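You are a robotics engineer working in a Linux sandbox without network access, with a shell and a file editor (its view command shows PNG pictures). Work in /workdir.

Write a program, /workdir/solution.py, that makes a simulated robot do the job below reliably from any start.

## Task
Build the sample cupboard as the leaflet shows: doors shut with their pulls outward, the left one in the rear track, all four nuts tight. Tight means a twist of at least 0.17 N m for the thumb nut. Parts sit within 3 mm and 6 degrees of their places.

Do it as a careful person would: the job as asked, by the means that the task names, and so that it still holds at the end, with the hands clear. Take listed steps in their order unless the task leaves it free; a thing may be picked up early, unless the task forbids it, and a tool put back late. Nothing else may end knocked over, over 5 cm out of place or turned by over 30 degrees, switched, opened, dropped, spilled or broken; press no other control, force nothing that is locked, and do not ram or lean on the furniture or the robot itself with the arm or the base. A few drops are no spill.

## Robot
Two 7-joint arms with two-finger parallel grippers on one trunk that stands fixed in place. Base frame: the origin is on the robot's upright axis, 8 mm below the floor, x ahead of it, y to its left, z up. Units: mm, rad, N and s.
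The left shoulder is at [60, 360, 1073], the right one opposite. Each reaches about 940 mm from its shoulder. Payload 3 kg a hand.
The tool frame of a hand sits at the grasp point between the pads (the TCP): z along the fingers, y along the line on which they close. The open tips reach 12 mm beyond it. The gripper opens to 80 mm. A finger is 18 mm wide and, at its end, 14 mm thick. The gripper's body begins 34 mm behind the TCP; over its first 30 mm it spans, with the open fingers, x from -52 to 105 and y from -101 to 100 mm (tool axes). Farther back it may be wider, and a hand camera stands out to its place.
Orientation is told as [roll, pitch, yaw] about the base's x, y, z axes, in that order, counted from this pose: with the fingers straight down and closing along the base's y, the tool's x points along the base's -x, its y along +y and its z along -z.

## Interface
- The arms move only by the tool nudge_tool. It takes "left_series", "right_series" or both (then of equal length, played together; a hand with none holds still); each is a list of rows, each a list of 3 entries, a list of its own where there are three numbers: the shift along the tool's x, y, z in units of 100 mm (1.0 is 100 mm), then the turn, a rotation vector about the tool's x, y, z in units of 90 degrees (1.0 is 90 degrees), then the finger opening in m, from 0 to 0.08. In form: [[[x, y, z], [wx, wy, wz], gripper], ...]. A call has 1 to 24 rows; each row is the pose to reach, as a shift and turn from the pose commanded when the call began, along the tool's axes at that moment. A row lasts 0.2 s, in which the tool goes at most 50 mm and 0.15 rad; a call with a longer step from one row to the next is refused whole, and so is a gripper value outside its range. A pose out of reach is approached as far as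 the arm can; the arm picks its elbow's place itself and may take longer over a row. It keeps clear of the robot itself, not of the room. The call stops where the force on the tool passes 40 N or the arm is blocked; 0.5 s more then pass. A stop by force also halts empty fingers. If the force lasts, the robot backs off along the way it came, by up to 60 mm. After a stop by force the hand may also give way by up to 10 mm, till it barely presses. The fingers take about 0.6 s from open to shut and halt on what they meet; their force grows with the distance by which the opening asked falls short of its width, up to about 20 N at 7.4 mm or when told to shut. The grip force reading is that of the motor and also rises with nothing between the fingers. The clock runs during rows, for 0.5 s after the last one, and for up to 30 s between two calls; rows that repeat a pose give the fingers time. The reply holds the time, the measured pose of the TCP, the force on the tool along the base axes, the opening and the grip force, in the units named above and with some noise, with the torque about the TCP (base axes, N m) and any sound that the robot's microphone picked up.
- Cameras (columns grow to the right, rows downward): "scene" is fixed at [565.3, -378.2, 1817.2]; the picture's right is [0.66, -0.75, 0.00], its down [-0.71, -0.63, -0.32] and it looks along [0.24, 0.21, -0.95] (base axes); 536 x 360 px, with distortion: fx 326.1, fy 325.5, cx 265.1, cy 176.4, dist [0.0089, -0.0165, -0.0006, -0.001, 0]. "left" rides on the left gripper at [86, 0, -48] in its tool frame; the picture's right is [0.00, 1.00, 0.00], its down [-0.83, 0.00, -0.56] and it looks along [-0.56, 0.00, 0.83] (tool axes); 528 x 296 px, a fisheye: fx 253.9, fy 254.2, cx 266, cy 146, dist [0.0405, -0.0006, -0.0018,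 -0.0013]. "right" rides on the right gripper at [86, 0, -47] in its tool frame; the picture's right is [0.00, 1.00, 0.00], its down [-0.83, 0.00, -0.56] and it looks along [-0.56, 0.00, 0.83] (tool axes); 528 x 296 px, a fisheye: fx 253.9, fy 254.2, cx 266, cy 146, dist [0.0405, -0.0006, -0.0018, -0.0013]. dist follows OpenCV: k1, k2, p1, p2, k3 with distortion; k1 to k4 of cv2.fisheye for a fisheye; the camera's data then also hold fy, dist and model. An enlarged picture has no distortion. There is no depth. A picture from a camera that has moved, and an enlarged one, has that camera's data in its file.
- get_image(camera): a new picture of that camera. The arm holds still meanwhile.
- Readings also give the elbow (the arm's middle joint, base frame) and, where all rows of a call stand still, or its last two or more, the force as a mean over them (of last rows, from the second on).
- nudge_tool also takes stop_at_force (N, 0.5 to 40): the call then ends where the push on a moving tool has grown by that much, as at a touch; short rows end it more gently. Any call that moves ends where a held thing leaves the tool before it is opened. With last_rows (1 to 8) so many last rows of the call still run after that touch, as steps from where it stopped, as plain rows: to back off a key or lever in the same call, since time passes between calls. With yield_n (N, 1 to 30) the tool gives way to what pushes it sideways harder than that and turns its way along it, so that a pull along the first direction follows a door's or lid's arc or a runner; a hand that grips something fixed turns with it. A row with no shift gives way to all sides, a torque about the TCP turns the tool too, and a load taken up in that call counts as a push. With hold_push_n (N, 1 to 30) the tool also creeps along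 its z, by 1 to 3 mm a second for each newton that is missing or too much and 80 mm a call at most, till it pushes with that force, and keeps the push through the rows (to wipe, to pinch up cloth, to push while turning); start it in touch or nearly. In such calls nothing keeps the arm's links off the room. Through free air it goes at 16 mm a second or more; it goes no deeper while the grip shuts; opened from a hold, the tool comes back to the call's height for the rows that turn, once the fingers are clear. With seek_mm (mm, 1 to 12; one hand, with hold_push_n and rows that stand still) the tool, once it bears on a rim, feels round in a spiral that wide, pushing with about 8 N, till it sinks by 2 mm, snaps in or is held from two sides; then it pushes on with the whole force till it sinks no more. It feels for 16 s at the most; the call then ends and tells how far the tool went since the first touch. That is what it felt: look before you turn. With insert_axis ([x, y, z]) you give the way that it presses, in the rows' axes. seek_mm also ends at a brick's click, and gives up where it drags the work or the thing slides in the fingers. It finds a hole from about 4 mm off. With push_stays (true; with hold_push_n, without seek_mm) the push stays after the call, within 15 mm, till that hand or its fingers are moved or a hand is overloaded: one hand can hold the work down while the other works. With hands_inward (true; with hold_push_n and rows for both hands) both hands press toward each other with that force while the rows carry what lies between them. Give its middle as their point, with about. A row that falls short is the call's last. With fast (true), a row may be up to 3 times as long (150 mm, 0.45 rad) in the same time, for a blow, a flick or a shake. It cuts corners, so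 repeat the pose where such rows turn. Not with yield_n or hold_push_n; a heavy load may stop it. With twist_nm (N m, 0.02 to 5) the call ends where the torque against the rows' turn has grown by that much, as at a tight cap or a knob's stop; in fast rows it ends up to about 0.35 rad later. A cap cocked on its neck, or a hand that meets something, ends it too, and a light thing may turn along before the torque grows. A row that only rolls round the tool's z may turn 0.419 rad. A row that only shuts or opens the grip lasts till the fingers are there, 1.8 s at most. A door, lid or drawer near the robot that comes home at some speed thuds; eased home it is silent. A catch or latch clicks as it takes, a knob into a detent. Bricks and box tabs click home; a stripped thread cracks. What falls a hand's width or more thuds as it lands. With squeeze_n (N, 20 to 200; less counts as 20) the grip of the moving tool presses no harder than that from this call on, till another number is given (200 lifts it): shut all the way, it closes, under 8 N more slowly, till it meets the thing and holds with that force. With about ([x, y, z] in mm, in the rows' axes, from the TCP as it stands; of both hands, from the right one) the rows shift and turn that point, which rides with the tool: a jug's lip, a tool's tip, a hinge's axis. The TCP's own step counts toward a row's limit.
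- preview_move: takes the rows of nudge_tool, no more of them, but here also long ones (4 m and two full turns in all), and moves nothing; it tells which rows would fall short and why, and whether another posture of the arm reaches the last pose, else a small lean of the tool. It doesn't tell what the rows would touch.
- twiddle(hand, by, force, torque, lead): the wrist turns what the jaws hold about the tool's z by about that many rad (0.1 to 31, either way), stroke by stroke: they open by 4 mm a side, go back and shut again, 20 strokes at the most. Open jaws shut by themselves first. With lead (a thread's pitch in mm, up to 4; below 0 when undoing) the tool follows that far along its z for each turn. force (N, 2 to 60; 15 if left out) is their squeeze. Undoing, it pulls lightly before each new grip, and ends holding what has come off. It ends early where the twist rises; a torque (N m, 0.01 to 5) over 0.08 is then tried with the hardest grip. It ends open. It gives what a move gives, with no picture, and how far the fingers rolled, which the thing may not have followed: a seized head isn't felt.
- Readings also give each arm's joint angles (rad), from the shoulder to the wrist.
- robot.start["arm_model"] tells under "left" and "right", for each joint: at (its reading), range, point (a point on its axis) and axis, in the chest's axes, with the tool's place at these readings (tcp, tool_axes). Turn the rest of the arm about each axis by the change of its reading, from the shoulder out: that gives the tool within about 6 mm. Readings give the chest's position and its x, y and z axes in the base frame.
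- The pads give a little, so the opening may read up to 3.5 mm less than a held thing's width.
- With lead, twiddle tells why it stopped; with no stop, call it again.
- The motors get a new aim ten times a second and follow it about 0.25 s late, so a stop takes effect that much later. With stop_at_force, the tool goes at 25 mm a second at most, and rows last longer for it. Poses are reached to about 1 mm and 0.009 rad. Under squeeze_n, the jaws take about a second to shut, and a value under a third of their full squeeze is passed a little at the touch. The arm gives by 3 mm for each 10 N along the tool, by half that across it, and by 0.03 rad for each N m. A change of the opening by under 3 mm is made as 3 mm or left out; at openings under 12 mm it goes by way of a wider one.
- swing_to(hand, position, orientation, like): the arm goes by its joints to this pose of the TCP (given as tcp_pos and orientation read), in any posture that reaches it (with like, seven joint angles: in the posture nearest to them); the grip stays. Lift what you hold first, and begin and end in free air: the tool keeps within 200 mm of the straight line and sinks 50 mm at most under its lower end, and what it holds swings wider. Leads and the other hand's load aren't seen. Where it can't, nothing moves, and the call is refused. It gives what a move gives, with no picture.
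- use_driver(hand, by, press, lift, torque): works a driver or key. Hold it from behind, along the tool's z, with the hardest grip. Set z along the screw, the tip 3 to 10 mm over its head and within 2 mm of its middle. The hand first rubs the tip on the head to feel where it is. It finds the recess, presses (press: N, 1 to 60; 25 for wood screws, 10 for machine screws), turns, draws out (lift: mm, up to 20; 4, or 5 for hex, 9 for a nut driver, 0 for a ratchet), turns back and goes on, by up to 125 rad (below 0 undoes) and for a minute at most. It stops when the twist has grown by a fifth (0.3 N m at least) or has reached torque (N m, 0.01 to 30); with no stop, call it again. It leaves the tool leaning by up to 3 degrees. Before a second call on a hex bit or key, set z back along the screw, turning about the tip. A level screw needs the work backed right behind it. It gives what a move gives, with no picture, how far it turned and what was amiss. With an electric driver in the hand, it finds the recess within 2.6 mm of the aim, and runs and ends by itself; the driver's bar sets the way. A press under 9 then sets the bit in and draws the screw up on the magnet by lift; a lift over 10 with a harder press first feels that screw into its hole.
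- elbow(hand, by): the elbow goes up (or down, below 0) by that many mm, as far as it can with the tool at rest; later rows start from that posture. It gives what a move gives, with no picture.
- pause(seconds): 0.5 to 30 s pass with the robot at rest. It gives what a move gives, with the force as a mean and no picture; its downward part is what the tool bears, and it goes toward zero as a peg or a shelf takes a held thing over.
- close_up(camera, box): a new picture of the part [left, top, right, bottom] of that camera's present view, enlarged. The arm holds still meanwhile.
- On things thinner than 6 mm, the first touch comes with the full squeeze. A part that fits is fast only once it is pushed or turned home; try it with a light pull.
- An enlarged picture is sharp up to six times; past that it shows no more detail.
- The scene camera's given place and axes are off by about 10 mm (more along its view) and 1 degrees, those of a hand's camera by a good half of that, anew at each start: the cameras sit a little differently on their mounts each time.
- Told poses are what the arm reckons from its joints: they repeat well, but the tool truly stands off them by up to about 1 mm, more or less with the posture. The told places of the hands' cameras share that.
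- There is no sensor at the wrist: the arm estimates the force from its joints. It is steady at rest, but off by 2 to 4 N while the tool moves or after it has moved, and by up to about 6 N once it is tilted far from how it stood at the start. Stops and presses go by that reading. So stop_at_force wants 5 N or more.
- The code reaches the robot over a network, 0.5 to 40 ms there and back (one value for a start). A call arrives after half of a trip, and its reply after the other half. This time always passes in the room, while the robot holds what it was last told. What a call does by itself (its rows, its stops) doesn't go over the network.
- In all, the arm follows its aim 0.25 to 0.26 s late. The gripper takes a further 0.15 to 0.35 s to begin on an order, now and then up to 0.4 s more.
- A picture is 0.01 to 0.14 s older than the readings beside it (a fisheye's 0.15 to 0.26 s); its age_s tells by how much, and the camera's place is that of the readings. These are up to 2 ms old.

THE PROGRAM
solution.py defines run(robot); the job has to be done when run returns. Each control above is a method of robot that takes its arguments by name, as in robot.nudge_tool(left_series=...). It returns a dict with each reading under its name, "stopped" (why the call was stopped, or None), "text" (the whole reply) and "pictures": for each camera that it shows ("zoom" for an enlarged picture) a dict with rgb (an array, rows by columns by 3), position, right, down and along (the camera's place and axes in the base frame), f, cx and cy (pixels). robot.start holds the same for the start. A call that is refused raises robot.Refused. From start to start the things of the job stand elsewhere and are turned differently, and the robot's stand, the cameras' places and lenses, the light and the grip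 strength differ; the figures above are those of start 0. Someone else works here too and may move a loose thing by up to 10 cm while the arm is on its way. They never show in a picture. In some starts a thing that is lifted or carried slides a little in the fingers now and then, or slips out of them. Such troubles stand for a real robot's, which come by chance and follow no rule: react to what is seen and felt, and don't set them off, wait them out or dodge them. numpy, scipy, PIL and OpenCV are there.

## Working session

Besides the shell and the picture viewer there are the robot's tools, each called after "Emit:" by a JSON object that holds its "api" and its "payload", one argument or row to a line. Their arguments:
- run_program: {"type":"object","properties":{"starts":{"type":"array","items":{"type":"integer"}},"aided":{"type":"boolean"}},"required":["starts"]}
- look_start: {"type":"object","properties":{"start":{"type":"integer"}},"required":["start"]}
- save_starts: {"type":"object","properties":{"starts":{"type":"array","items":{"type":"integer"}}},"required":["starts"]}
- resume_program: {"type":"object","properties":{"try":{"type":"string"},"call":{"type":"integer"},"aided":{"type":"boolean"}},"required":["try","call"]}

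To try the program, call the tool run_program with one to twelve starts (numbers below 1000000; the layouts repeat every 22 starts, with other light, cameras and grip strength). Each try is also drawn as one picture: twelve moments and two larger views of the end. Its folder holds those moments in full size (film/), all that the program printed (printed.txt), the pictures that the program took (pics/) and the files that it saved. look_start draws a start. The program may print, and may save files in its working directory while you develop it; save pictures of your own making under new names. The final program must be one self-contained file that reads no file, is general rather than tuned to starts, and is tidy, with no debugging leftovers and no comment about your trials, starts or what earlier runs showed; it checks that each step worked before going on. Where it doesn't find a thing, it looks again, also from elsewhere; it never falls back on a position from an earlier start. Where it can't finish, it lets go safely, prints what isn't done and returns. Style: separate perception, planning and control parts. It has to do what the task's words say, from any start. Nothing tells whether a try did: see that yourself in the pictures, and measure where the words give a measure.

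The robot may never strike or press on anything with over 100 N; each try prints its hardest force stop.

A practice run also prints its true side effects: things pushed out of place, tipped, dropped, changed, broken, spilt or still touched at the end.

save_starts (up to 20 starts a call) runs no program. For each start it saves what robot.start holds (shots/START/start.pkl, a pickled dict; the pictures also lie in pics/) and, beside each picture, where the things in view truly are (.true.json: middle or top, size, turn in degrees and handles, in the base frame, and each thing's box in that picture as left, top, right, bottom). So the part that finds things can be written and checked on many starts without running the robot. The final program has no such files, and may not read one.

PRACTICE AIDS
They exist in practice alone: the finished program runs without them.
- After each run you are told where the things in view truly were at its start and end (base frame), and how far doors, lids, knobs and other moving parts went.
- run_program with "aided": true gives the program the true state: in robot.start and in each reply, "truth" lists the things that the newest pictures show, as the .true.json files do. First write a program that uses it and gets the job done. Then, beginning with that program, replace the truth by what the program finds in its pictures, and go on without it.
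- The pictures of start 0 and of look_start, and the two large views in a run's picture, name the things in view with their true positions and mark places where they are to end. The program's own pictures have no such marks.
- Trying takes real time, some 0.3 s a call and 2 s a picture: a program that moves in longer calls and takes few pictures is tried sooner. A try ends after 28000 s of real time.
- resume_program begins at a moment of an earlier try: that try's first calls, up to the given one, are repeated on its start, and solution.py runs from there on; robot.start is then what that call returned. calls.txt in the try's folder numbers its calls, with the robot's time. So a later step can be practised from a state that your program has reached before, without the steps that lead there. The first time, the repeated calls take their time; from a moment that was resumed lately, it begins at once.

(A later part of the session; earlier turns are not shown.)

View /tmp/a.png

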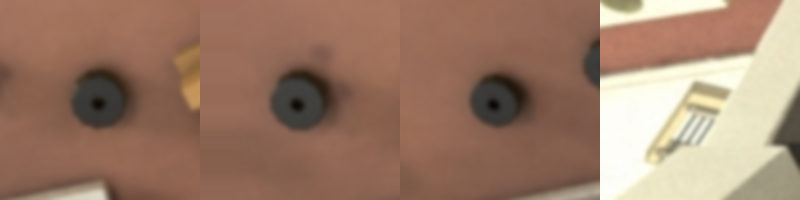

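```bash
cd /workdir && wc -l src/*.py && cat src/54_survey.py
```

```text
   118 src/00_head.py
   223 src/10_shapes.py
    79 src/12_robot.py
    41 src/14_solids.py
   154 src/16_cupboard.py
   332 src/20_vision.py
   275 src/30_search.py
   505 src/40_plan.py
   212 src/50_control.py
    51 src/52_mover.py
   186 src/54_survey.py
   204 src/56_fitter.py
   135 src/60_job.py
  2515 total
# ======================================================================
# Looking round
# ======================================================================

USUAL_TABLE = 745.0
OVERLOOKS = ((340, 120, 130), (440, 160, 110), (280, 80, 170))      # ahead of, inside and above the shoulder
# Where the base is seen from to calibrate a camera: bearing, distance, height and the hand's turn.
CALIBRATION_STANDS = ((0.0, 200, 330, (0, 0, 0)), (0.3, 130, 270, (0, 0, 0.5)), (0.0, 230, 260, (0, -0.45, 0)),
                      (-0.5, 150, 280, (0, 0, -0.4)), (-0.7, 110, 330, (0.4, 0, 0)), (-1.5, 120, 300, (0, 0, 0)),
                      (-0.3, 260, 300, (0, -0.2, 0.4)), (0.3, 280, 340, (0, -0.2, -0.3)))


def overlook(arm, table):
    """Views of the table before a hand, tile by tile, and a last one of what stands behind."""
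    x, y = arm.tool[:2, 3]
    tiles = [(around(x + ahead, 340), around(y + arm.sign * aside, 330), (table, table + 60))
             for ahead in (100, 420) for aside in (-220, 80, 380)]
    return arm.look(*[list(itertools.product(*tile)) for tile in [*tiles, ((600, 1200), span(800), (table, table + 150))]])


def first_look(link):
    """Looks over the table, from elsewhere too, till the base is seen: the scene and each hand's views."""
    for spot in OVERLOOKS:
        for arm in sorted(link.arms, key=lambda arm: arm.sign * arm.tool[1, 3]):
            goal = arm.before_shoulder(*spot)
            above = raised(arm.aim, max(0.0, goal[2, 3] - arm.aim[2, 3] - 80))
            arm.travel(between(arm.aim, above, 22, 0.07) + between(above, goal, 22, 0.07))
        looks = [overlook(arm, USUAL_TABLE) for arm in link.arms]
        for views in looks:
            base = find_base(views[:-1], USUAL_TABLE)
            if base:
                return Scene(base), looks
    raise Trouble("the cupboard's base is nowhere to be seen")


class Scout:
    """Takes the cameras where they are needed and keeps the scene up to date."""

    def __init__(self, mover):
        self.mover, self.link, self.scene = mover, mover.link, mover.scene

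    def calibrate(self, arm):
        """Finds how the hand's camera sits on its mount, from views of the base and of the fingers."""
        base, offset = self.scene.base, arm.camera.offset
        self.mover.park(self.link.other(arm))
        ahead = np.arctan2(*(base.middle - arm.shoulder)[1::-1])
        views = []
        for bearing, reach, height, turn in CALIBRATION_STANDS:
            tool = (at(*base.pose[:3, 3], yaw=ahead + arm.sign * bearing)
                    @ pose((-reach, 0, height), np.array(turn) * (arm.sign, 1, arm.sign)) @ FINGERS_DOWN)
            if len(views) < 6 and self.mover.try_to_go(arm, tool):
                views += arm.look(base.corners)
        finger_view, = arm.look(apply(arm.tool, list(itertools.product((-9, 12), span(arm.gap + 52), (-8, 22)))))
        finger_view.arms = []
        marks = Body(finger_marks(round(arm.gap)), arm.tool)
        for _ in range(3):
            score = reconcile([(base, views), (marks, [finger_view])],
                              {base: (8, 8, 8, 0.002, 0.002, 0.05), offset: (8, 8, 8, 0.015, 0.015, 0.015)})
            dbg("calibrated", arm.side, len(views), round(score, 2), ps(base.pose), step_between(at(), offset.pose) * K6)  #DBG
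            if score > SEEN:
                base.pose = upright(base.pose)
                return base.pose[2, 3]
        raise Trouble(f"the {arm.side} camera could not be calibrated")

    def survey(self, looks):
        """Calibrates the cameras and finds the kit, beginning with the views that showed the base."""
        self.scene.table = np.mean([self.calibrate(arm) for arm in self.link.arms])
        for spot in [*OVERLOOKS[1:], OVERLOOKS[0], None]:
            if take_stock(self.scene, [view for views in looks for view in views[:-1]], [views[-1] for views in looks]):
                for arm in self.link.arms:
                    arm.wall = self.scene.corner
                return
            looks = spot and self.look_round(spot)
        raise Trouble("not all parts of the kit are to be seen")

    def look_round(self, spot):
        looks = []
        for arm in self.link.arms:
            self.mover.park(arm)
        for arm in self.link.arms:
            self.mover.try_to_go(arm, arm.before_shoulder(*spot))
            looks.append(overlook(arm, self.scene.table))
        return looks

    def visit(self, space, probes, count, stands=STANDS):
        """Takes a hand to so many stations that show the probes from different sides; yields at each."""
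        arm, been = space.arm, []
        stations = plan_stations(space, probes, self.scene.things + self.link.other(arm).bodies()[:6], stands)
        while stations and len(been) < count:
            station = max(stations, key=lambda s: s.worth_beside(been or stations) if count > 1 else s.worth)
            stations.remove(station)
            arm.opening = WIDE_OPEN
            if self.mover.try_to_go(arm, station.tool):
                dbg("  station", arm.side, round(np.degrees(station.bearing)), round(1e3 * station.worth, 1), len(stations))  #DBG
                been.append(station)
                yield

    def check_facing(self, arm, top):
        """Looks under the top's long edges, from low down, to see on which side its rails are."""
        self.mover.park(self.link.other(arm))
        underneath = apply(top.pose, list(itertools.product((-123, 123), (-58, -60, -62, 62, 60, 58), [-9.5])))
        evidence = 0.0
        for _ in self.visit(self.mover.space(arm), [underneath[:6], underneath[6:]], 3, STANDS[:0:-1]):
            views = arm.look(top.corners)
            self.measure(top, views)
            evidence += facing_evidence(top, views, self.scene.things)
            dbg("  facing", round(evidence, 1), apply(inverse(top.pose), arm.camera.pose(arm.tool)[:3, 3]))  #DBG
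            keep("facing", views=views, part=top, scene=self.scene)  #DBG
            if abs(evidence) > 4:
                break
        if evidence < 0:
            top.pose = top.pose @ HALF_TURN

    def measure(self, part, views):
        """Measures a resting part where it was last seen."""
        fit = locate(part, views, (3, 3, 0.7, 0.04 if part.shape in PANELS else 0.006, 0.006, 0.03), self.scene.things)
        dbg("  measured", part.shape.name, round(fit.score, 2), step_between(part.pose, fit.pose) * K6)  #DBG
        keep("measure", views=views, part=part, scene=self.scene)  #DBG
        if fit.score < SEEN:
            raise Missing(part)
        self.scene.note(part, fit.pose)

    def check_places(self, arm, parts):
        """Looks whether some parts still lie where they did."""
        self.mover.park(self.link.other(arm))
        for _ in self.visit(self.mover.space(arm), [probes_on(*parts)], 1, STANDS[::-1]):
            for part in parts:
                if arm.camera.would_see(arm.tool, part.corners + UP, without(self.scene.things, part)).all():
                    self.measure(part, arm.look(part.corners))

    def searching_looks(self, part):
        """Views of the table round a part's last place, then of all of it."""
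        region = np.array([(*(part.middle[:2] + shift), self.scene.table + 20)
                           for shift in itertools.product(range(-150, 151, 50), repeat=2)])
        for arm in sorted(self.link.arms, key=lambda arm: np.linalg.norm(arm.shoulder - part.middle)):
            self.mover.park(self.link.other(arm))
            for _ in self.visit(self.mover.space(arm), [region], 2):
                yield arm.look(np.vstack([region, region + part.shape.height * UP]))
        for spot in OVERLOOKS:
            yield [view for views in self.look_round(spot) for view in views[:-1]]

    def search(self, part):
        if not any(find_again(self.scene, part, views) for views in self.searching_looks(part)):
            raise Trouble(f"the {part.shape.name} is nowhere to be seen")

    def sight(self, worker, seat, tools):
        """The other hand measures the held part against the cupboard, clear of the worker at these poses."""
        watcher, part, scene = self.link.other(worker), worker.part, self.scene
        rods = apply(scene.base.pose, [(x + 4 * s, y + 4 * s, ROD_TIP - down)
                                       for x, y in ROD_PLACES for s in SIGNS for down in (0, 8, 16)])
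        apart = np.linalg.norm((rods - part.middle)[:, :2], axis=1)
        rods = rods[apart < apart.min() + 40]
        space = self.mover.space(watcher, [None, *tools], ARM_GAP + 15)
        views, offsets = [], []
        for _ in self.visit(space, [probes_on(part), probes_on(scene.base), rods], 2):
            offsets.append(Offset(watcher.camera.offset.pose))
            views += watcher.look(scene.base.corners, np.vstack([part.corners, part.corners - 50 * UP]),
                                  offset=offsets[-1])
        len(offsets) < 2 and dbg("SHORT", "stations")  #DBG
        tool = worker.exact_tool()
        keep("sight", views=views, part=part, scene=scene, tool=tool, seat=seat, offsets=offsets)  #DBG
        measure_held(scene, part, tool, [scene.fitted[post] for post in seat.posts], views, offsets)
        dbg("  held", step_between(worker.hold, inverse(tool) @ part.pose) * K6)  #DBG
        worker.hold = inverse(tool) @ part.pose
        dbg("  facing", part.shape in TELLTALES and round(facing_evidence(part, views, scene.things)))  #DBG
        if part.shape in TELLTALES and facing_evidence(part, views, scene.things) < -5:
            worker.hold, worker.origin = worker.hold @ HALF_TURN, worker.origin @ HALF_TURN
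            raise Trouble(f"the {part.shape.name} is the wrong way round")

    def inspecting_looks(self, worker, part):
        """Views of a fitted part from where the hands are, then from two better places."""
        yield [view for arm in self.link.arms for view in arm.look(part.corners)]
        self.mover.park(self.link.other(worker))
        visits = self.visit(self.mover.space(worker), [probes_on(part), probes_on(self.scene.base)], 2)
        yield [view for _ in visits for view in worker.look(part.corners, self.scene.base.corners)]

    def inspect(self, worker, part, play=0.0):
        """Where a fitted part is seen, if at all; it gets a second look if it doesn't seem to be in its place."""
        for views in self.inspecting_looks(worker, part):
            keep("inspect", views=views, part=part, scene=self.scene)  #DBG
            found = measure_fitted(self.scene, part, views)
            if is_in_place(part, found, play):
                break
        return found
```

```bash
cd /workdir && cat src/60_job.py
```

```text
# ======================================================================
# The job
# ======================================================================

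ATTEMPTS = 5


class Job:
    """Builds the cupboard in the leaflet's order."""

    def __init__(self, link, scene):
        self.scene, self.arms = scene, link.arms
        self.mover = Mover(link, scene)
        self.scout = Scout(self.mover)
        self.fitter = Fitter(self.scout)
        self.workplace = None   # where the base stood when room was made round it
        self.worker = None      # the arm that has fitted the last part
        self.done = []          # the seats that are filled and checked

    def put_aside(self, part, seats, workplace):
        """Moves a part to where it is out of the way and can be taken in its turn; tells whether there was room."""
        transfer = part.shape in (NUT, SHELF) and plan_parking(self.arms, part, seats, workplace, self.scene)
        if transfer:
            dbg("aside", ps(part.pose), ps(transfer.goal))  #DBG
            self.fitter.take(transfer)
            self.fitter.set_down(transfer.arm, transfer.goal)
        return bool(transfer)

    def make_room(self):
        """Draws the bare base to where both arms reach it, and moves the parts that it would shut in."""
        scene, movable = self.scene, self.scene.spare(NUT)
        workplace = plan_workplace(self.arms, scene, movable)
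        while nut := next((nut for nut in movable if is_in_the_way(nut, scene.base, workplace)
                           or not can_wait(self.arms, nut, NUT_SEATS, workplace, scene)), None):
            movable.remove(nut)
            if not self.put_aside(nut, NUT_SEATS, workplace):
                workplace = plan_workplace(self.arms, scene, movable)
        dbg("workplace", ps(scene.base.pose), ps(workplace))  #DBG
        transfer = plan_dragging(self.arms, scene, workplace)
        if transfer and distance(scene.base.pose, workplace)[0] > 10:
            self.scout.check_places(transfer.arm, scene.spare(NUT))
            self.fitter.draw_base(transfer)
        shelf, = scene.spare(SHELF)
        if not can_wait(self.arms, shelf, [SHELF_SEAT], scene.base.pose, scene):
            self.put_aside(shelf, [SHELF_SEAT], scene.base.pose)
        self.workplace = scene.base.pose

    def plan(self, seats, parts):
        """The seat that is hardest to fill, and the transfer to it; if need be, a part is set nearer first."""
        scene = self.scene
        for part in [None, *parts]:
            if part is None or self.put_aside(part, seats, scene.base.pose):
                plans = plan_fittings(self.arms, seats, parts, scene.base.pose, scene.obstacles)
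                if any(plans.values()):
                    return max((plan for plan in plans.items() if plan[1]), key=lambda plan: plan[1].cost)
        raise Trouble(f"no arm can bring the {seats[0].name} to its place")

    def fill(self, seats):
        """Puts a part into one of the seats; one that is astray in the cupboard goes first."""
        parts = self.scene.spare(seats[0].shape)
        seat, transfer = self.plan(seats, list(filter(self.scene.is_over_base, parts)) or parts)
        dbg("==", seat.name)  #DBG
        if seat.shape is TOP and not self.scene.is_over_base(transfer.part):
            self.scout.check_facing(transfer.arm, transfer.part)
            seat, transfer = self.plan(seats, parts)
        self.worker = transfer.arm
        self.fitter.insert(transfer, seat)

    def finish(self, seat):
        """Checks the part that was put into a seat, and tightens it if it is a nut."""
        arm, part = self.worker, self.scene.fitted[seat]
        play = THREAD + 1 if part.shape is NUT else 0.0
        found = self.scout.inspect(arm, part, play)
        if found is None:
            self.scene.unfit(seat, arm.origin)
            raise Missing(part, "isn't in the cupboard")
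        if not is_in_place(part, found, play):
            self.scene.unfit(seat, found)
            raise Trouble(f"the {seat.name} doesn't sit right")
        if part.shape is NUT:
            self.fitter.tighten(arm, part)
            if not is_in_place(part, self.scout.inspect(arm, part)):
                raise Trouble(f"the {seat.name} isn't down on the top")
        self.done.append(seat)

    def advance(self, seats):
        """Gets one more of a step's seats done, going on from where an earlier attempt ended."""
        scene = self.scene
        if not scene.fitted and (self.workplace is None or distance(self.workplace, scene.base.pose)[0] > 20):
            self.make_room()
        if len(scene.fitted) == len(self.done):
            self.fill(seats)
        self.finish(*without(scene.fitted, *self.done))

    def persist(self, seats):
        """Advances; after trouble it gets the hands clear, looks for what is missing and tries again."""
        trouble = None
        for _ in range(ATTEMPTS):
            try:
                for arm in self.arms if trouble else ():
                    self.fitter.free(arm)
                if isinstance(trouble, Missing):
                    self.scout.search(trouble.part)
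                return self.advance(seats)
            except Trouble as latest:
                dbg("TROUBLE", latest, where(latest))  #DBG
                trouble = latest
        raise trouble

    def build(self):
        for step in STEPS:
            while seats := without(step, *self.done):
                keep("job", job=self)  #DBG
                self.persist(seats)

    def withdraw(self):
        """Puts back what is held and takes the arms away."""
        for action, arm in itertools.product((self.fitter.free, self.mover.park), self.arms):
            with suppress(Trouble):
                action(arm)


def run(robot):
    link, job = Link(robot), None
    try:
        scene, looks = first_look(link)
        job = Job(link, scene)
        job.scout.survey(looks)
        job.build()
        print("The cupboard is built.")
    except Trouble as trouble:
        left = [seat.name for step in STEPS for seat in step if not job or seat not in job.done]
        print(f"Stopped, as {trouble}. Not done: {', '.join(left)}.")
    if job:
        job.withdraw()
```

```bash
cd /workdir && cat src/56_fitter.py
```

```text
# ======================================================================
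# Handling the parts
# ======================================================================

TOUCH = 6.0             # the push that counts as a touch
DRAG = 12.0             # the push that a part may need to slide
SEARCH_RADII = (0.8, 1.4, 2.0)      # how far round its aim a part feels for its seat, attempt by attempt
TWISTS = (0.3, 0.3, 0.21)           # asked of a nut for each THREAD of turning; the last is for fingers that slip on it
PITCH = 1.0
NUT_GRIP = 16.0         # the TCP's height over the top at which the pads hold a nut all the way down
STROKE = 2.8            # how far the hand turns one way while it screws


class Fitter:
    """Takes parts up, sets them down and puts them into their seats."""

    def __init__(self, scout):
        self.scout, self.mover, self.link, self.scene = scout, scout.mover, scout.link, scout.scene

    def grasp(self, transfer):
        arm, part, handling = transfer.arm, transfer.part, HANDLING[transfer.part.shape]
        dbg("take", part.shape.name, arm.side, round(transfer.cost, 2), ps(transfer.pick @ FINGERS_DOWN), round((transfer.grasp @ at(z=PAD_MIDDLE))[2, 3] - handling.levels[0]))  #DBG
        arm.opening = handling.opening
        self.mover.go_over(arm, part.pose @ transfer.pick, LOOKOUT, [raised(transfer.goal @ transfer.grasp, 150)])
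        self.scout.measure(part, arm.look(part.corners))
        pick = part.pose @ transfer.pick
        if not (arm.move(raised(pick, 45), 15) and arm.move(pick, 5, stop_at_force=DRAG)):
            raise Trouble(f"the fingers met something over the {part.shape.name}")
        arm.set_fingers(0)
        dbg("  gripped", arm.gap, arm.force)  #DBG
        if not -4 < arm.gap - handling.thickness < 5:
            raise Missing(part, "isn't between the fingers")
        arm.part, arm.hold, arm.origin = part, inverse(transfer.grasp), part.pose

    def straighten(self, arm, lean):
        """Takes the lean out of a hand that holds a far panel, which draws the rack a little nearer."""
        angle = np.clip(lean, *span(2 * RACK_PLAY / WRIST_TO_TCP))
        if abs(angle) > 0.01:
            goal = arm.aim @ at(z=-WRIST_TO_TCP) @ pose(turn=(angle, 0, 0)) @ at(z=WRIST_TO_TCP)
            goal = raised(goal, (arm.aim - goal)[2, 3])
            self.scene.note(arm.part, placed(arm.part.pose, (goal @ arm.hold)[:3, 3]))
            arm.origin = arm.part.pose
            arm.move(goal, 4, stop_at_force=2 * DRAG)

    def take(self, transfer):
        arm, lift = transfer.arm, HANDLING[transfer.part.shape].lift
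        self.grasp(transfer)
        if transfer.part.shape is not SHELF:
            self.straighten(arm, step_between(transfer.pick, transfer.grasp)[3])
        if not arm.move(raised(arm.aim, lift), 5, stop_at_force=2 * DRAG):
            raise Trouble(f"the {arm.part.shape.name} doesn't come free")
        dbg("  lifted", arm.gap, arm.force)  #DBG
        self.mover.rise(arm)

    def let_go(self, arm, part, place):
        """Leaves the part at that pose."""
        arm.part, part.pose = None, place
        arm.set_fingers(HANDLING[part.shape].thickness + 14)
        self.mover.rise(arm, 30)

    def set_down(self, arm, place):
        """Sets the held part on the table, or back into its slot or on its peg."""
        socket = HANDLING[arm.part.shape].socket
        self.mover.go_over(arm, place @ inverse(arm.hold), socket + SAG)
        if socket:
            self.enter(arm, place, socket, SEARCH_RADII[1])
        self.sink(arm, place, pushes=[DRAG])
        self.let_go(arm, arm.part, place)

    def free(self, arm):
        """Gets a hand empty and clear of all things, from wherever it is."""
        if not arm.part:
            arm.set_fingers(arm.opening or min(WIDE_OPEN, arm.gap + 14))
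        self.mover.rise(arm)
        if arm.part:
            self.set_down(arm, arm.origin)

    def draw_base(self, transfer):
        arm, base = transfer.arm, transfer.part
        self.grasp(transfer)
        arm.follow(between(arm.aim, raised(transfer.goal @ transfer.grasp, 1), 5, 0.02), stop_at_force=2 * DRAG)
        self.let_go(arm, base, at(*base.pose[:2, 3], self.scene.table, yaw_of(base.pose)))

    def present(self, transfer, seat):
        """Brings the held part over its seat and measures it there; gives the pose in which it goes down."""
        def nearest():
            place = self.scene.place_of(seat) @ at(seat.slide)
            if not seat.shape.symmetry:
                return place @ at(yaw=yaw_of(inverse(place) @ arm.part.pose))
            return min((place @ at(yaw=yaw) for yaw in even_turns(seat.shape.symmetry)),
                       key=lambda turned: distance(turned, arm.part.pose)[1])

        arm = transfer.arm
        self.mover.go(arm, *[raised(transfer.goal, seat.hover + extra) @ inverse(arm.hold) for extra in (4, 16)])
        self.scout.sight(arm, seat, [raised(nearest(), height) @ inverse(arm.hold) for height in (0, seat.hover / 2)])
        return nearest()

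    def align(self, arm, goal):
        """Brings the held part's foot to a pose, as near as the arm's steps allow; tells whether the way was free."""
        if not arm.move(goal @ inverse(arm.hold), 5, stop_at_force=DRAG):
            return False
        for _ in range(3):
            lag = (arm.exact_tool() - arm.aim)[:2, 3]
            miss = (goal - arm.part.pose)[:2, 3]
            dbg("  align", miss, lag)  #DBG
            if np.linalg.norm(miss) < 0.55:
                break
            arm.move(at(*(miss + lag.clip(-0.2, 0.2))) @ arm.aim)
        return True

    def enter(self, arm, place, mouth, radius):
        """Feels the part's foot into a close fit that begins mouth mm over its place; tells whether it went in."""
        angles = np.pi / 4 * np.array([0, 4, 2, 6, 1, 5, 3, 7])
        for shift in [(0, 0), *radius * np.c_[np.sin(angles), np.cos(angles)]]:
            if not self.align(arm, raised(place @ at(*shift), mouth + 3)):
                return False
            start = arm.aim
            arm.move(raised(start, -9), 1.0, stop_at_force=TOUCH)
            dbg("  enter", np.round(shift, 1), round((arm.part.pose - place)[2, 3] - mouth, 1), arm.force)  #DBG
            if (arm.part.pose - place)[2, 3] < mouth - 2.5:
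                return True
            arm.move(start, 3)
        return False

    def sink(self, arm, place, drop=0.0, pushes=(DRAG, 2 * DRAG)):
        """Lowers the part till it stands, or is drop mm over its place; tells whether it got there."""
        def height():
            return (arm.part.pose - place)[2, 3] - drop

        for push in pushes:
            arm.move(raised(arm.aim, (0 if drop else 2.5) - height()), 4, stop_at_force=push)
            if not drop:
                arm.move(raised(arm.aim, -4.5), 1.0, stop_at_force=push / 2)
            dbg("  sunk", round(height(), 1), arm.force, arm.moment)  #DBG
            if height() < 2:
                return True
        return False

    def lower(self, arm, seat, place, radius):
        """Takes the held part down into its seat; tells whether it got there."""
        part = arm.part
        if part.shape is POST and not self.enter(arm, place, ROD_TIP - FLOOR, 2 * radius):
            return False
        arm.move(placed(place, np.r_[place[:2, 3], part.pose[2, 3]]) @ inverse(arm.hold), 5)
        if not (self.enter(arm, place, seat.depth, radius) and self.sink(arm, place, seat.drop)):
            return False
        if seat.slide:
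            arm.move(raised(arm.aim, 2.5))
            arm.move(at(*(place @ at(-seat.slide) - part.pose)[:2, 3]) @ arm.aim, 1.0, stop_at_force=TOUCH)
        return True

    def insert(self, transfer, seat):
        """Takes a part to its seat. One that slips out on its way down may well have fallen into place."""
        arm, part = transfer.arm, transfer.part
        self.take(transfer)
        for radius in SEARCH_RADII:
            place = self.present(transfer, seat)
            with suppress(Slipped):
                if not self.lower(arm, seat, place, radius):
                    dbg("TROUBLE lower")  #DBG
                    self.mover.rise(arm)
                    continue
            self.scene.fit(seat, part)
            self.let_go(arm, part, place @ at(-seat.slide))
            return
        raise Trouble(f"the {seat.name} doesn't go in")

    def reach_nut(self, arm, nut):
        """Brings the open fingers round a nut on its rod, at the start of a stroke; gives the stroke's poses."""
        arm.opening = HANDLING[NUT].opening
        space, grips = self.mover.space(arm, ()), [nut.pose @ at(0, 0, NUT_GRIP, yaw) @ FINGERS_DOWN for yaw in even_turns(12)]
        grip = min(grips, key=lambda frame: space.strain(frame, 1.0) + distance(frame, arm.aim)[1])
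        stroke = space.stroke(grip, STROKE)
        self.mover.go_over(arm, stroke[0], 30, stroke[::4])
        if not arm.move(stroke[0], 5, stop_at_force=DRAG):
            raise Trouble("the fingers met something over a nut")
        return stroke[:arm.set_elbow(stroke[1:]) + 1]

    def screw(self, arm, start, room, twist):
        """Turns a nut through one stroke, slowly once it resists; tells whether it then held against the twist twice."""
        arm.set_fingers(0)
        if abs(arm.gap - HANDLING[NUT].thickness) > 4:
            raise Trouble("a nut isn't between the fingers")
        step, turned, holds = STROKE_STEP, 0.0, 0
        while holds < 2:
            angles = np.arange(turned + step, room, step)
            if arm.follow([start @ at(z=PITCH * angle / (2 * np.pi), yaw=angle) for angle in angles], twist_nm=twist):
                return False
            before, turned = turned, yaw_of(inverse(start) @ arm.aim)
            dbg("  twist", twist, round(turned, 2), nut_truth(arm))  #DBG
            step, holds = STROKE_STEP / 4, holds + 1 if turned - before < 0.08 else 0
        return True

    def tighten(self, arm, nut):
        """Screws a nut down its rod till it is tight."""
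        start, *stroke = self.reach_nut(arm, nut)
        room = STROKE_STEP * (len(stroke) + 0.5)
        for twist in np.repeat(TWISTS, round(0.7 * THREAD / PITCH * 2 * np.pi / max(room, 1.0))):
            if self.screw(arm, start, room, float(twist)):
                return self.let_go(arm, nut, nut.pose)
            arm.wind_back(start, HANDLING[NUT].thickness + 10)
        raise Trouble("a nut doesn't get tight")
```

```bash
cd /workdir && cat src/30_search.py
```

```text
# ======================================================================
# Perception: finding things on the table
# ======================================================================

CELL = 3.0
CHART_CORNER = np.array([240.0, -900.0])
CHART_SIZE = np.array([330, 600])
ON_TABLE = (4, 4, 0.2, 0.001, 0.001, 0.03)      # sigma of a thing that a chart has shown
SEEN = 0.5                                      # the least score of a thing that is there


class Chart:
    """The edges of several views, laid on level planes above the table."""

    def __init__(self, views, table):
        self.views, self.table = views, table
        self.layer = cache(self._layer)

    def edges(self, height):
        """The edge points and their normals, were they all at this height."""
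        points, normals = [], []
        for view in self.views:
            pixels, angles = view.edges
            here = view.on_plane(pixels, self.table + height)
            ahead = view.on_plane(pixels + np.c_[-np.sin(angles), np.cos(angles)], self.table + height)
            inside = ((here > CHART_CORNER) & (here < CHART_CORNER + CELL * (CHART_SIZE - 1))).all(1)
            points.append(here[inside])
            normals.append(unit((ahead - here)[inside, ::-1] * (1, -1)))
        return np.concatenate(points), np.concatenate(normals)

    def _layer(self, height):
        """For each direction and cell, how much nearer an edge is than usual thereabouts."""
        points, normals = self.edges(height)
        cells = np.round((points - CHART_CORNER) / CELL).astype(int)
        distances = np.float32(distance_maps(cells, np.arctan2(normals[:, 1], normals[:, 0]), CHART_SIZE))
        return np.int16([near - 0.7 * cv2.blur(near, (15, 15)) for near in 100 / (1 + (distances / 1.3) ** 2)])

    def search(self, group, count, period=2 * np.pi):
        """The likeliest places of a group of bodies, where its level edges show both lengthwise and across."""
        points, normals = level_edges(group)
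        kinds = np.abs(normals).argmax(1)
        pad = int(np.linalg.norm(points[:, :2], axis=1).max() / CELL) + 2
        layers = {z: np.pad(self.layer(z), ((0, 0), (pad, pad), (pad, pad))) for z in set(points[:, 2])}
        width, length = CHART_SIZE
        best, yaws = np.zeros((length, width), np.int16), np.zeros((length, width))
        for yaw in np.linspace(0, period, int(period * pad / 2.5) + 1, endpoint=False):
            shifts = np.round(apply(at(yaw=yaw), points)[:, :2] / CELL).astype(int) + pad
            totals = np.zeros((2, length, width), np.int16)
            for kind, (x, y), k, z in zip(kinds, shifts, direction_of(apply(at(yaw=yaw), normals)), points[:, 2]):
                totals[kind] += layers[z][k, y:y + length, x:x + width]
            total = totals[0] + totals[1] + np.minimum(*totals)
            yaws[total > best] = yaw
            best = np.maximum(best, total)
        places = []
        for _ in range(count):
            y, x = np.unravel_index(best.argmax(), best.shape)
            places.append(at(*(CHART_CORNER + CELL * np.array([x, y])), self.table, yaws[y, x]))
            cv2.circle(best, (int(x), int(y)), 5, 0, -1)
        return places

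    def lines(self, angle, inside):
        """Offsets along a direction, and how long a stretch of edge crosses it at each."""
        points, normals = inside
        ahead, aside = np.array([np.cos(angle), np.sin(angle)]), np.array([-np.sin(angle), np.cos(angle)])
        points = points[np.abs(normals @ aside) < 0.15]
        offsets = np.arange(-1300.0, 1300.0, CELL)
        filled = np.histogram2d(points @ ahead, points @ aside, (offsets, offsets[::3]))[0] > 0
        return offsets[1:-1], 3 * CELL * (filled[1:] | filled[:-1]).sum(1)

    def table_corner(self, corners):
        """The table's front left corner, x pointing to its back; corners are those of things on it."""
        points, normals = self.edges(0)

        def fronts(angle):
            offsets, lengths = self.lines(angle, (points, normals))
            room = apply(at(yaw=-angle), corners)[:, 0].min() - offsets
            return offsets, lengths * ((room > 0) & (room < 200))

        angle = max(np.arange(-0.5, 0.5, 0.004), key=lambda angle: fronts(angle)[1].max())
        offsets, lengths = fronts(angle)
        nearest, leftmost = apply(at(yaw=-angle), corners)[:, 0].min(), apply(at(yaw=-angle), corners)[:, 1].max()
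        front = max(offsets[lengths > max(400, 0.7 * lengths.max())], default=nearest)
        behind = points @ (np.cos(angle), np.sin(angle)) > front
        offsets, lengths = self.lines(angle + np.pi / 2, (points[behind], normals[behind]))
        lengths = lengths * ((offsets > leftmost + 50) & (offsets < leftmost + 300))
        left = min(offsets[lengths > max(180, 0.7 * lengths.max())], default=leftmost + 100)
        return at(yaw=angle) @ at(front, left, self.table)


def level_edges(group):
    """Points on the group's level edges that show from above, as many lengthwise as across, with their normals."""
    points = np.concatenate([apply(body.pose, body.shape.edges[0]) for body in group])
    tangents = np.concatenate([body.shape.edges[1] @ body.pose[:3, :3].T for body in group])
    keep = (np.abs(tangents[:, 2]) < 0.05) & (points[:, 2] > 0.5)
    for body in group:
        into = inverse(body.pose)
        keep &= ~body.shape.hides(apply(into, points + UP), apply(into, 1e6 * UP), 0.1)
    points, tangents = points[keep], tangents[keep]
    points[:, 2] = 2 * np.round(points[:, 2] / 2)
    kinds, random = np.abs(tangents).argmax(1), np.random.default_rng(0)
    chosen = np.concatenate([random.permutation(np.flatnonzero(kinds == kind))[:70] for kind in (0, 1)])
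    return points[chosen], np.cross(tangents[chosen], UP)


def best_views(body, views, count=2):
    """The views that show most of a body."""
    probes = apply(body.pose, (body.shape.corners + body.shape.middle) / 2)
    worth = {view: view.sees(probes).mean() ** 2 * view.focal / np.linalg.norm(view.pose[:3, 3] - body.middle)
             for view in views}
    return [view for view in sorted(views, key=worth.get, reverse=True)[:count] if worth[view] > 0]


def plainness(body, view, others):
    """From 0 to 1: how well a body's upper face shows as one colour that stands out from the ground all round it."""
    if body.shape not in PLAIN_FACES:
        return 1.0
    face, ground = (view.colours(apply(body.pose, points), [body, *others]) for points in PLAIN_FACES[body.shape])
    if min(len(face), len(ground)) < 6:
        return 0.0
    face, ground = (np.linalg.norm(colours - np.median(face, axis=0), axis=1) for colours in (face, ground))
    return float(np.mean(ground[:, None] > 1.5 * face))


def confirm(shape, frames, views, sigma=ON_TABLE, others=()):
    """Measures a shape near each of some poses; the best fit comes first."""
    fits = []
    for frame in frames:
        chosen = best_views(Body(shape, frame), views)
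        fit = locate(Body(shape, frame), chosen, sigma, others)
        fit.score *= max((plainness(Body(shape, fit.pose), view, others) for view in chosen), default=0.0)
        fits.append(fit)
    return sorted(fits, key=lambda fit: -fit.score)


def facing_evidence(body, views, others=()):
    """Above zero where the body's front is as supposed, below zero where it is turned round."""
    evidence = 0.0
    for sign, frame in ((1, body.pose), (-1, body.pose @ HALF_TURN)):
        for view in views:
            outline = Outline(Body(TELLTALES[body.shape], frame), view, without(others, body))
            if len(outline):
                outline.find_edges(4)
                into = inverse(frame)
                open_ = ~body.shape.hides(apply(into, outline.points), apply(into, view.pose[:3, 3]), -0.1)
                found = outline.matches(np.zeros(len(outline)), 0.9)[1]
                evidence += sign * ((found - 0.35) * outline.count ** -0.5)[open_].sum()
    return evidence


def find_base(views, table):
    """The base, in views of a camera that isn't calibrated yet, over a table of about that height."""
    places = [place for level in (table - 20, table, table + 20)
              for place in Chart(views, level).search([Body(BASE, at())], 2)]
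    fit = confirm(BASE, places + [place @ HALF_TURN for place in places], views, (6, 6, 8, 0.012, 0.012, 0.03))[0]
    return Body(BASE, upright(fit.pose)) if fit.score > SEEN else None


def find_group(chart, group, others, least=SEEN - 0.1):
    """The bodies of a group that comes together, or None where they aren't seen well enough."""
    best, found = least, None
    candidates = ([Body(body.shape, place @ body.pose) for body in group] for place in chart.search(group, 30))
    for bodies in itertools.islice((bodies for bodies in candidates if clearance(bodies, others) > -8), 3 + 5 // len(group)):
        fits = [confirm(body.shape, [body.pose], chart.views, ON_TABLE, without([*bodies, *others], body))[0]
                for body in bodies]
        shift = at(*np.median([(fit.pose - body.pose)[:3, 3] for fit, body in zip(fits, bodies)], axis=0))
        for fit, body in zip(fits, bodies):
            body.pose = fit.pose if distance(fit.pose, shift @ body.pose)[0] < 8 else shift @ body.pose
        scores = [fit.score for fit in fits]
        dbg("  candidate", bodies[0].shape.name, ps(bodies[0].pose), round((np.mean(scores) + min(scores)) / 2, 2))  #DBG
        if (np.mean(scores) + min(scores)) / 2 > best:
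            best, found = (np.mean(scores) + min(scores)) / 2, bodies
    return found


def find_leaflet(views, shelf, corner, others):
    """The leaflet, which leans behind the shelf."""
    behind = placed(corner @ at(yaw=-np.pi / 2), shelf.pose[:3, 3]) @ at(y=100)
    fits = [locate(Body(LEAFLET, foot @ LEANING_LEAFLET.pose), views, (45, 30, 1, 0.003, 0.001, 0.07), others, foot)
            for foot in (behind @ at(x=x) for x in (-120, 0, 120))]
    fit = max(fits, key=lambda fit: fit.score)
    return Body(LEAFLET, fit.pose) if fit.score > SEEN else None


def find_nuts(chart, count, others):
    """Up to so many nuts on the table, apart from the other bodies."""
    nuts, places = [], [place for place in chart.search([Body(NUT, at())], 24, 0) if clearance([Body(NUT, place)], others) > -5]
    for fit in confirm(NUT, places, chart.views, (3, 3, 0.1, 1e-3, 1e-3, 1e-3), others):
        nut = Body(NUT, fit.pose)
        clearance([nut], [*nuts, *others]) > -2 and dbg("  candidate", "thumb nut", ps(nut.pose), round(fit.score, 2))  #DBG
        if len(nuts) < count and fit.score > SEEN and clearance([nut], [*nuts, *others]) > -2:
            nuts.append(nut)
    return nuts


def take_stock(scene, tiles, far_views):
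    """Adds to the scene what it lacks and the views show; tells whether the kit is complete then."""
    chart = Chart(tiles, scene.table)
    for group in KIT:
        if not any(thing.shape is group[0].shape for thing in scene.things):
            for body in find_group(chart, group, scene.things) or ():
                (scene.fixtures if body.shape in (RACK, STAND) else scene.loose).append(body)
                if body.shape is TOP:
                    scene.fixtures.append(Body(BEARER, raised(body.pose, -BEARER.height)))
    corner = chart.table_corner(np.concatenate([thing.corners for thing in scene.things]))
    if scene.spare(SHELF) and not any(thing.shape is LEAFLET for thing in scene.fixtures):
        scene.fixtures += filter(None, [find_leaflet(far_views, scene.spare(SHELF)[0], corner, scene.things)])
    scene.loose += find_nuts(chart, len(NUT_SEATS) - len(scene.spare(NUT)), scene.things)
    corner = chart.table_corner(np.concatenate([thing.corners for thing in scene.things]))
    scene.room = [Body(TABLE, corner), Body(WALL, corner)]
    return len(scene.loose) == sum(map(len, STEPS))


def find_again(scene, body, views):
    """Looks in the views for a body that has been moved, with its group; tells whether it was found."""
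    chart, group = Chart(views, scene.table), scene.group_of(body)
    others = without(scene.things, *group)
    if body.shape is NUT:
        found = find_nuts(chart, 1, others)
        if not found and TOP_SEAT in scene.fitted:
            found = [nut for nut in find_nuts(Chart(views, scene.table + ROOF), 1, others) if scene.is_over_base(nut)]
    else:
        foot = inverse(at(*group[0].pose[:2, 3], scene.table, yaw_of(group[0].pose)))
        found = find_group(chart, [Body(member.shape, foot @ member.pose) for member in group], others, SEEN)
    if found:
        dbg("  found", body.shape.name, ps(group[0].pose), ps(found[0].pose))  #DBG
        scene.note(group[0], found[0].pose)
    return bool(found)


# ======================================================================
# Perception: measuring parts against the cupboard
# ======================================================================


def track_cupboard(scene, landmark, views):
    """Measures where the cupboard stands, by one of its parts; tells whether that was seen."""
    fit = relocate(landmark, views, (1.5, 1.5, 0.5, 0.001, 0.001, 0.008), scene.things)
    dbg("  tracked", round(fit.score, 2), step_between(landmark.pose, fit.pose) * K6)  #DBG
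    if fit.score > SEEN - 0.1:
        scene.note(scene.base, upright(fit.pose @ inverse(landmark.pose) @ scene.base.pose))
    return fit.score > SEEN - 0.1


def measure_held(scene, part, tool, posts, views, offsets):
    """Measures a held part, the cupboard and some of its posts in the same views."""
    base = scene.base
    if not track_cupboard(scene, base, views):
        raise Missing(base)
    fit = relocate(part, views, (2, 1.0, 2.5, 0.012, 0.04, 0.012), scene.things, tool)
    if fit.score < SEEN - 0.1:
        raise Trouble(f"the {part.shape.name} isn't seen in the hand")
    part.pose, before = fit.pose, base.pose
    freedom = {base: (1, 1, 1, 0.001, 0.001, 0.005), part: (1.5, 1.5, 1.5, 0.01, 0.01, 0.02),
               **{post: (0.5, 0.5, 0.3, 0.003, 0.003, 0.05) for post in posts},
               **{offset: (0.4, 0.4, 0.4, 0.0015, 0.0015, 0.0015) for offset in offsets}}
    score = (  #DBG
    adjust([(body, views) for body in (base, part, *posts)], freedom, scene.things)
    )  #DBG
    for body in without(scene.fitted.values(), *posts):
        body.pose = base.pose @ inverse(before) @ body.pose
    dbg("  adjusted", round(fit.score, 2), round(score, 2), step_between(before, base.pose) * K6)  #DBG


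def measure_fitted(scene, part, views):
    """The pose of a part that was let go in the cupboard; None if it isn't seen."""
    track_cupboard(scene, scene.fitted[TOP_SEAT] if part.shape is NUT else scene.base, views)
    for view in views:
        view.offset = Offset(view.offset.pose)
        adjust([(body, [view]) for body in without(scene.cupboard, part)],
               {view.offset: (1, 1, 1, 0.002, 0.002, 0.002)}, scene.things)
    fit = relocate(part, views, (1.5, 1.5, 2, 0.015, 0.012, 0.02), scene.things)
    dbg("  inspected", round(fit.score, 2), step_between(part.pose, fit.pose) * K6)  #DBG
    return fit.pose if fit.score > SEEN - 0.05 and (part.pose - fit.pose)[2, 3] < 5 else None
```

```bash
cd /workdir && cat src/16_cupboard.py src/00_head.py
```

```text
# ======================================================================
# The cupboard and the workplace
# ======================================================================

SAG = 15.0              # how far a part may have slid down in the fingers
THREAD = 6.5            # how far a nut is screwed down its rod
TOLERANCE = (2.7, 0.1)  # how far a fitted part may be off its place, and turned


class Trouble(Exception):
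    """A step didn't work out."""


class Slipped(Trouble):
    """A part has left the fingers."""


class Missing(Trouble):
    """A part isn't where it should be."""

    def __init__(self, part, how="isn't where it was"):
        super().__init__(f"the {part.shape.name} {how}")
        self.part = part


@dataclass(eq=False)
class Seat:
    """A part's place on the base.

    depth is how far the part goes down in its close fit, and posts are the seats
    of the posts whose slots guide it. It goes down slide mm along its x from its
    place, and is let go drop mm over it.
    """
    name: str
    shape: Shape
    pose: np.ndarray
    depth: float
    posts: tuple = ()
    slide: float = 0.0
    drop: float = 0.0

    @property
    def hover(self):
        """The height, a little over the rods, at which the part waits to be measured."""
        return ROD_TIP + 12 + SAG - self.pose[2, 3]


CORNERS = ("rear left", "rear right", "front left", "front right")
POST_SEATS = [Seat(f"{name} post", POST, at(x + 0.3 * np.sign(x), y + 0.3 * np.sign(y), FLOOR), 14, drop=8)
              for name, (x, y) in zip(CORNERS, ROD_PLACES)]
BACK_SEAT = Seat("back panel", BACK, at(0, 55, FLOOR), POST_HEIGHT, tuple(POST_SEATS[:2]))
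SIDE_SEATS = [Seat("left side panel", SIDE, at(-135, 0, FLOOR, np.pi / 2), POST_HEIGHT, tuple(POST_SEATS[::2]), drop=10),
              Seat("right side panel", SIDE, at(135, 0, FLOOR, -np.pi / 2), POST_HEIGHT, tuple(POST_SEATS[1::2]), drop=10)]
DIVIDER_SEAT = Seat("divider", DIVIDER, at(0, -0.8, FLOOR, np.pi / 2), 15)
SHELF_SEAT = Seat("shelf", SHELF, at(0, 0, FLOOR + 68.3), POST_HEIGHT - 68.3, drop=11)
DOOR_SEATS = [Seat("left door", DOOR, at(-57.8, -49.2, FLOOR + 2), 18, slide=4),
              Seat("right door", DOOR, at(57.8, -60.8, FLOOR + 2, np.pi), 18, slide=4)]
TOP_SEAT = Seat("top", TOP, at(0, 0, FLOOR + POST_HEIGHT), ROD_TIP - FLOOR - POST_HEIGHT)
NUT_SEATS = [Seat(f"{name} nut", NUT, at(x, y, ROOF), ROD_TIP - ROOF, drop=THREAD - 0.5)
             for name, (x, y) in zip(CORNERS, ROD_PLACES)]
WALL_SEATS = [*POST_SEATS, BACK_SEAT, *SIDE_SEATS]
STEPS = [POST_SEATS, [BACK_SEAT], SIDE_SEATS, [DIVIDER_SEAT], [SHELF_SEAT],
         DOOR_SEATS[:1], DOOR_SEATS[1:], [TOP_SEAT], NUT_SEATS]


def is_in_place(part, frame, play=0.0):
    """Whether a part that is seen at frame is at its supposed pose, or up to play mm over it."""
    if frame is None:
        return False
    miss = apply(frame, part.shape.middle) - part.middle
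    miss[2] -= np.clip(miss[2], 0, play)
    return np.linalg.norm(miss) < TOLERANCE[0] and distance(part.pose, frame)[1] < TOLERANCE[1]


TABLE = Shape("table", [block((0, 900), (-2500, 0), (-40, -1))])
WALL = Shape("wall", [block((-900, 900), (-12, 100), (-700, 1200))])


class Scene:
    """What is known of the things on the table."""

    def __init__(self, base):
        self.base = base
        self.table = base.pose[2, 3]
        self.room = []          # the table and the wall at its left end
        self.fixtures = []      # things that are no part of the cupboard
        self.loose = []         # parts that are still to go in
        self.fitted = {}        # the part in each seat

    @property
    def cupboard(self):
        return [self.base, *self.fitted.values()]

    @property
    def things(self):
        return [*self.cupboard, *self.loose, *self.fixtures]

    @property
    def obstacles(self):
        return self.things + self.room

    @property
    def corner(self):
        """The table's front left corner, x pointing to its back."""
        return self.room[0].pose

    def edge_gap(self, body):
        """How far a body keeps from the table's front edge."""
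        return apply(inverse(self.corner), body.corners)[:, 0].min()

    def is_over_base(self, body):
        return bool((np.abs(apply(inverse(self.base.pose), body.middle)) < BASE.high)[:2].all())

    def spare(self, shape):
        return [part for part in self.loose if part.shape is shape]

    def fit(self, seat, part):
        self.loose.remove(part)
        self.fitted[seat] = part

    def unfit(self, seat, frame):
        """Takes note that the part for a seat isn't in it, but at frame."""
        self.loose.append(self.fitted.pop(seat))
        self.loose[-1].pose = frame

    def group_of(self, body):
        """The bodies that move with this one; the first carries the others."""
        groups = [[carrier, *[part for part in self.loose if carrier.carries(part)]]
                  for carrier in self.fixtures if carrier.shape in (RACK, STAND)]
        return next((group for group in [self.cupboard, *groups] if body in group), [body])

    def note(self, body, frame):
        """Takes note that a body is at frame; its group has slid along with it."""
        group = self.group_of(body)
        shift = frame @ inverse(body.pose)
        if body is not group[0]:
            shift = at(*frame[:2, 3], yaw=yaw_of(shift)) @ at(*-body.pose[:2, 3])
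        for member in group:
            member.pose = shift @ member.pose
        body.pose = frame

    def place_of(self, seat):
        """The pose in which a part goes down into its seat."""
        place = self.base.pose @ seat.pose
        if not seat.posts:
            return place
        mouths = []
        for post in (self.fitted[post_seat] for post_seat in seat.posts):
            slots = [(10.4 * x, 10.4 * y, POST_HEIGHT) for x, y in ((1, 0), (0, 1), (-1, 0), (0, -1))]
            mouths.append(min(apply(inverse(place) @ post.pose, slots), key=lambda mouth: abs(mouth[0])))
        middle, run = np.mean(mouths, axis=0), mouths[1] - mouths[0]
        return place @ at(*middle[:2], yaw=np.arctan(run[1] / run[0]))


"""Builds the sample cupboard with two arms.

The file has five parts: geometry, the kit's shapes, perception, planning and
control; the job at its end ties them together. Units are mm, rad, N and s.
A pose is a 4 x 4 matrix; unless said otherwise it is given in the base frame.
"""
import itertools
from contextlib import suppress
from dataclasses import dataclass, replace
from functools import cache, cached_property

import cv2
import numpy as np
from scipy.spatial import cKDTree
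from scipy.spatial.transform import Rotation

# ======================================================================
# Geometry
# ======================================================================

UP = np.array([0.0, 0.0, 1.0])
SIDES = ("left", "right")
FINGERS_DOWN = np.diag([-1.0, 1.0, -1.0, 1.0])


def pose(shift=(0, 0, 0), turn=(0, 0, 0)):
    """The pose with this position and rotation vector."""
    out = np.eye(4)
    out[:3, :3] = cv2.Rodrigues(np.array(turn, float))[0]
    out[:3, 3] = shift
    return out


def at(x=0.0, y=0.0, z=0.0, yaw=0.0):
    return pose((x, y, z), (0, 0, yaw))


def raised(frame, height):
    return at(z=height) @ frame


def inverse(frame):
    out = np.eye(4)
    out[:3, :3] = frame[:3, :3].T
    out[:3, 3] = -frame[:3, :3].T @ frame[:3, 3]
    return out


def apply(frame, points):
    return np.asarray(points, float) @ frame[:3, :3].T + frame[:3, 3]


def turn_of(frame):
    return Rotation.from_matrix(frame[:3, :3]).as_rotvec()


def yaw_of(frame):
    return np.arctan2(frame[1, 0], frame[0, 0])


def tilt_of(frame):
    return np.arccos(np.clip(frame[2, 2], -1, 1))


def upright(frame):
    return at(*frame[:3, 3], yaw=yaw_of(frame))


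def wrap(angle, period=2 * np.pi):
    return (angle + period / 2) % period - period / 2


def even_turns(count):
    return tuple(2 * np.pi * k / count for k in range(count))


def unit(vectors):
    return vectors / (np.linalg.norm(vectors, axis=-1, keepdims=True) + 1e-12)


def step_between(start, end):
    """Shift and turn from one pose to another, along the first one's axes."""
    relative = inverse(start) @ end
    return np.r_[relative[:3, 3], turn_of(relative)]


def stepped(frame, step):
    return frame @ pose(step[:3], step[3:])


def distance(start, end):
    """How far two poses are apart: (mm, rad)."""
    step = step_between(start, end)
    return np.linalg.norm(step[:3]), np.linalg.norm(step[3:])


def between(start, end, length, angle):
    """Poses on the straight way to end, no farther apart than length and angle."""
    step = step_between(start, end)
    count = int(max(1, np.ceil(np.linalg.norm(step[:3]) / length),
                    np.ceil(np.linalg.norm(step[3:]) / angle)))
    return [stepped(start, step * k / count) for k in range(1, count + 1)]


def without(things, *unwanted):
    return [thing for thing in things if thing not in unwanted]


def placed(frame, position):
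    """The same orientation at another position."""
    return at(*(position - frame[:3, 3])) @ frame


def spun(frame, yaw):
    """The pose turned on the spot about the upright."""
    return placed(at(yaw=yaw) @ frame, frame[:3, 3])
```

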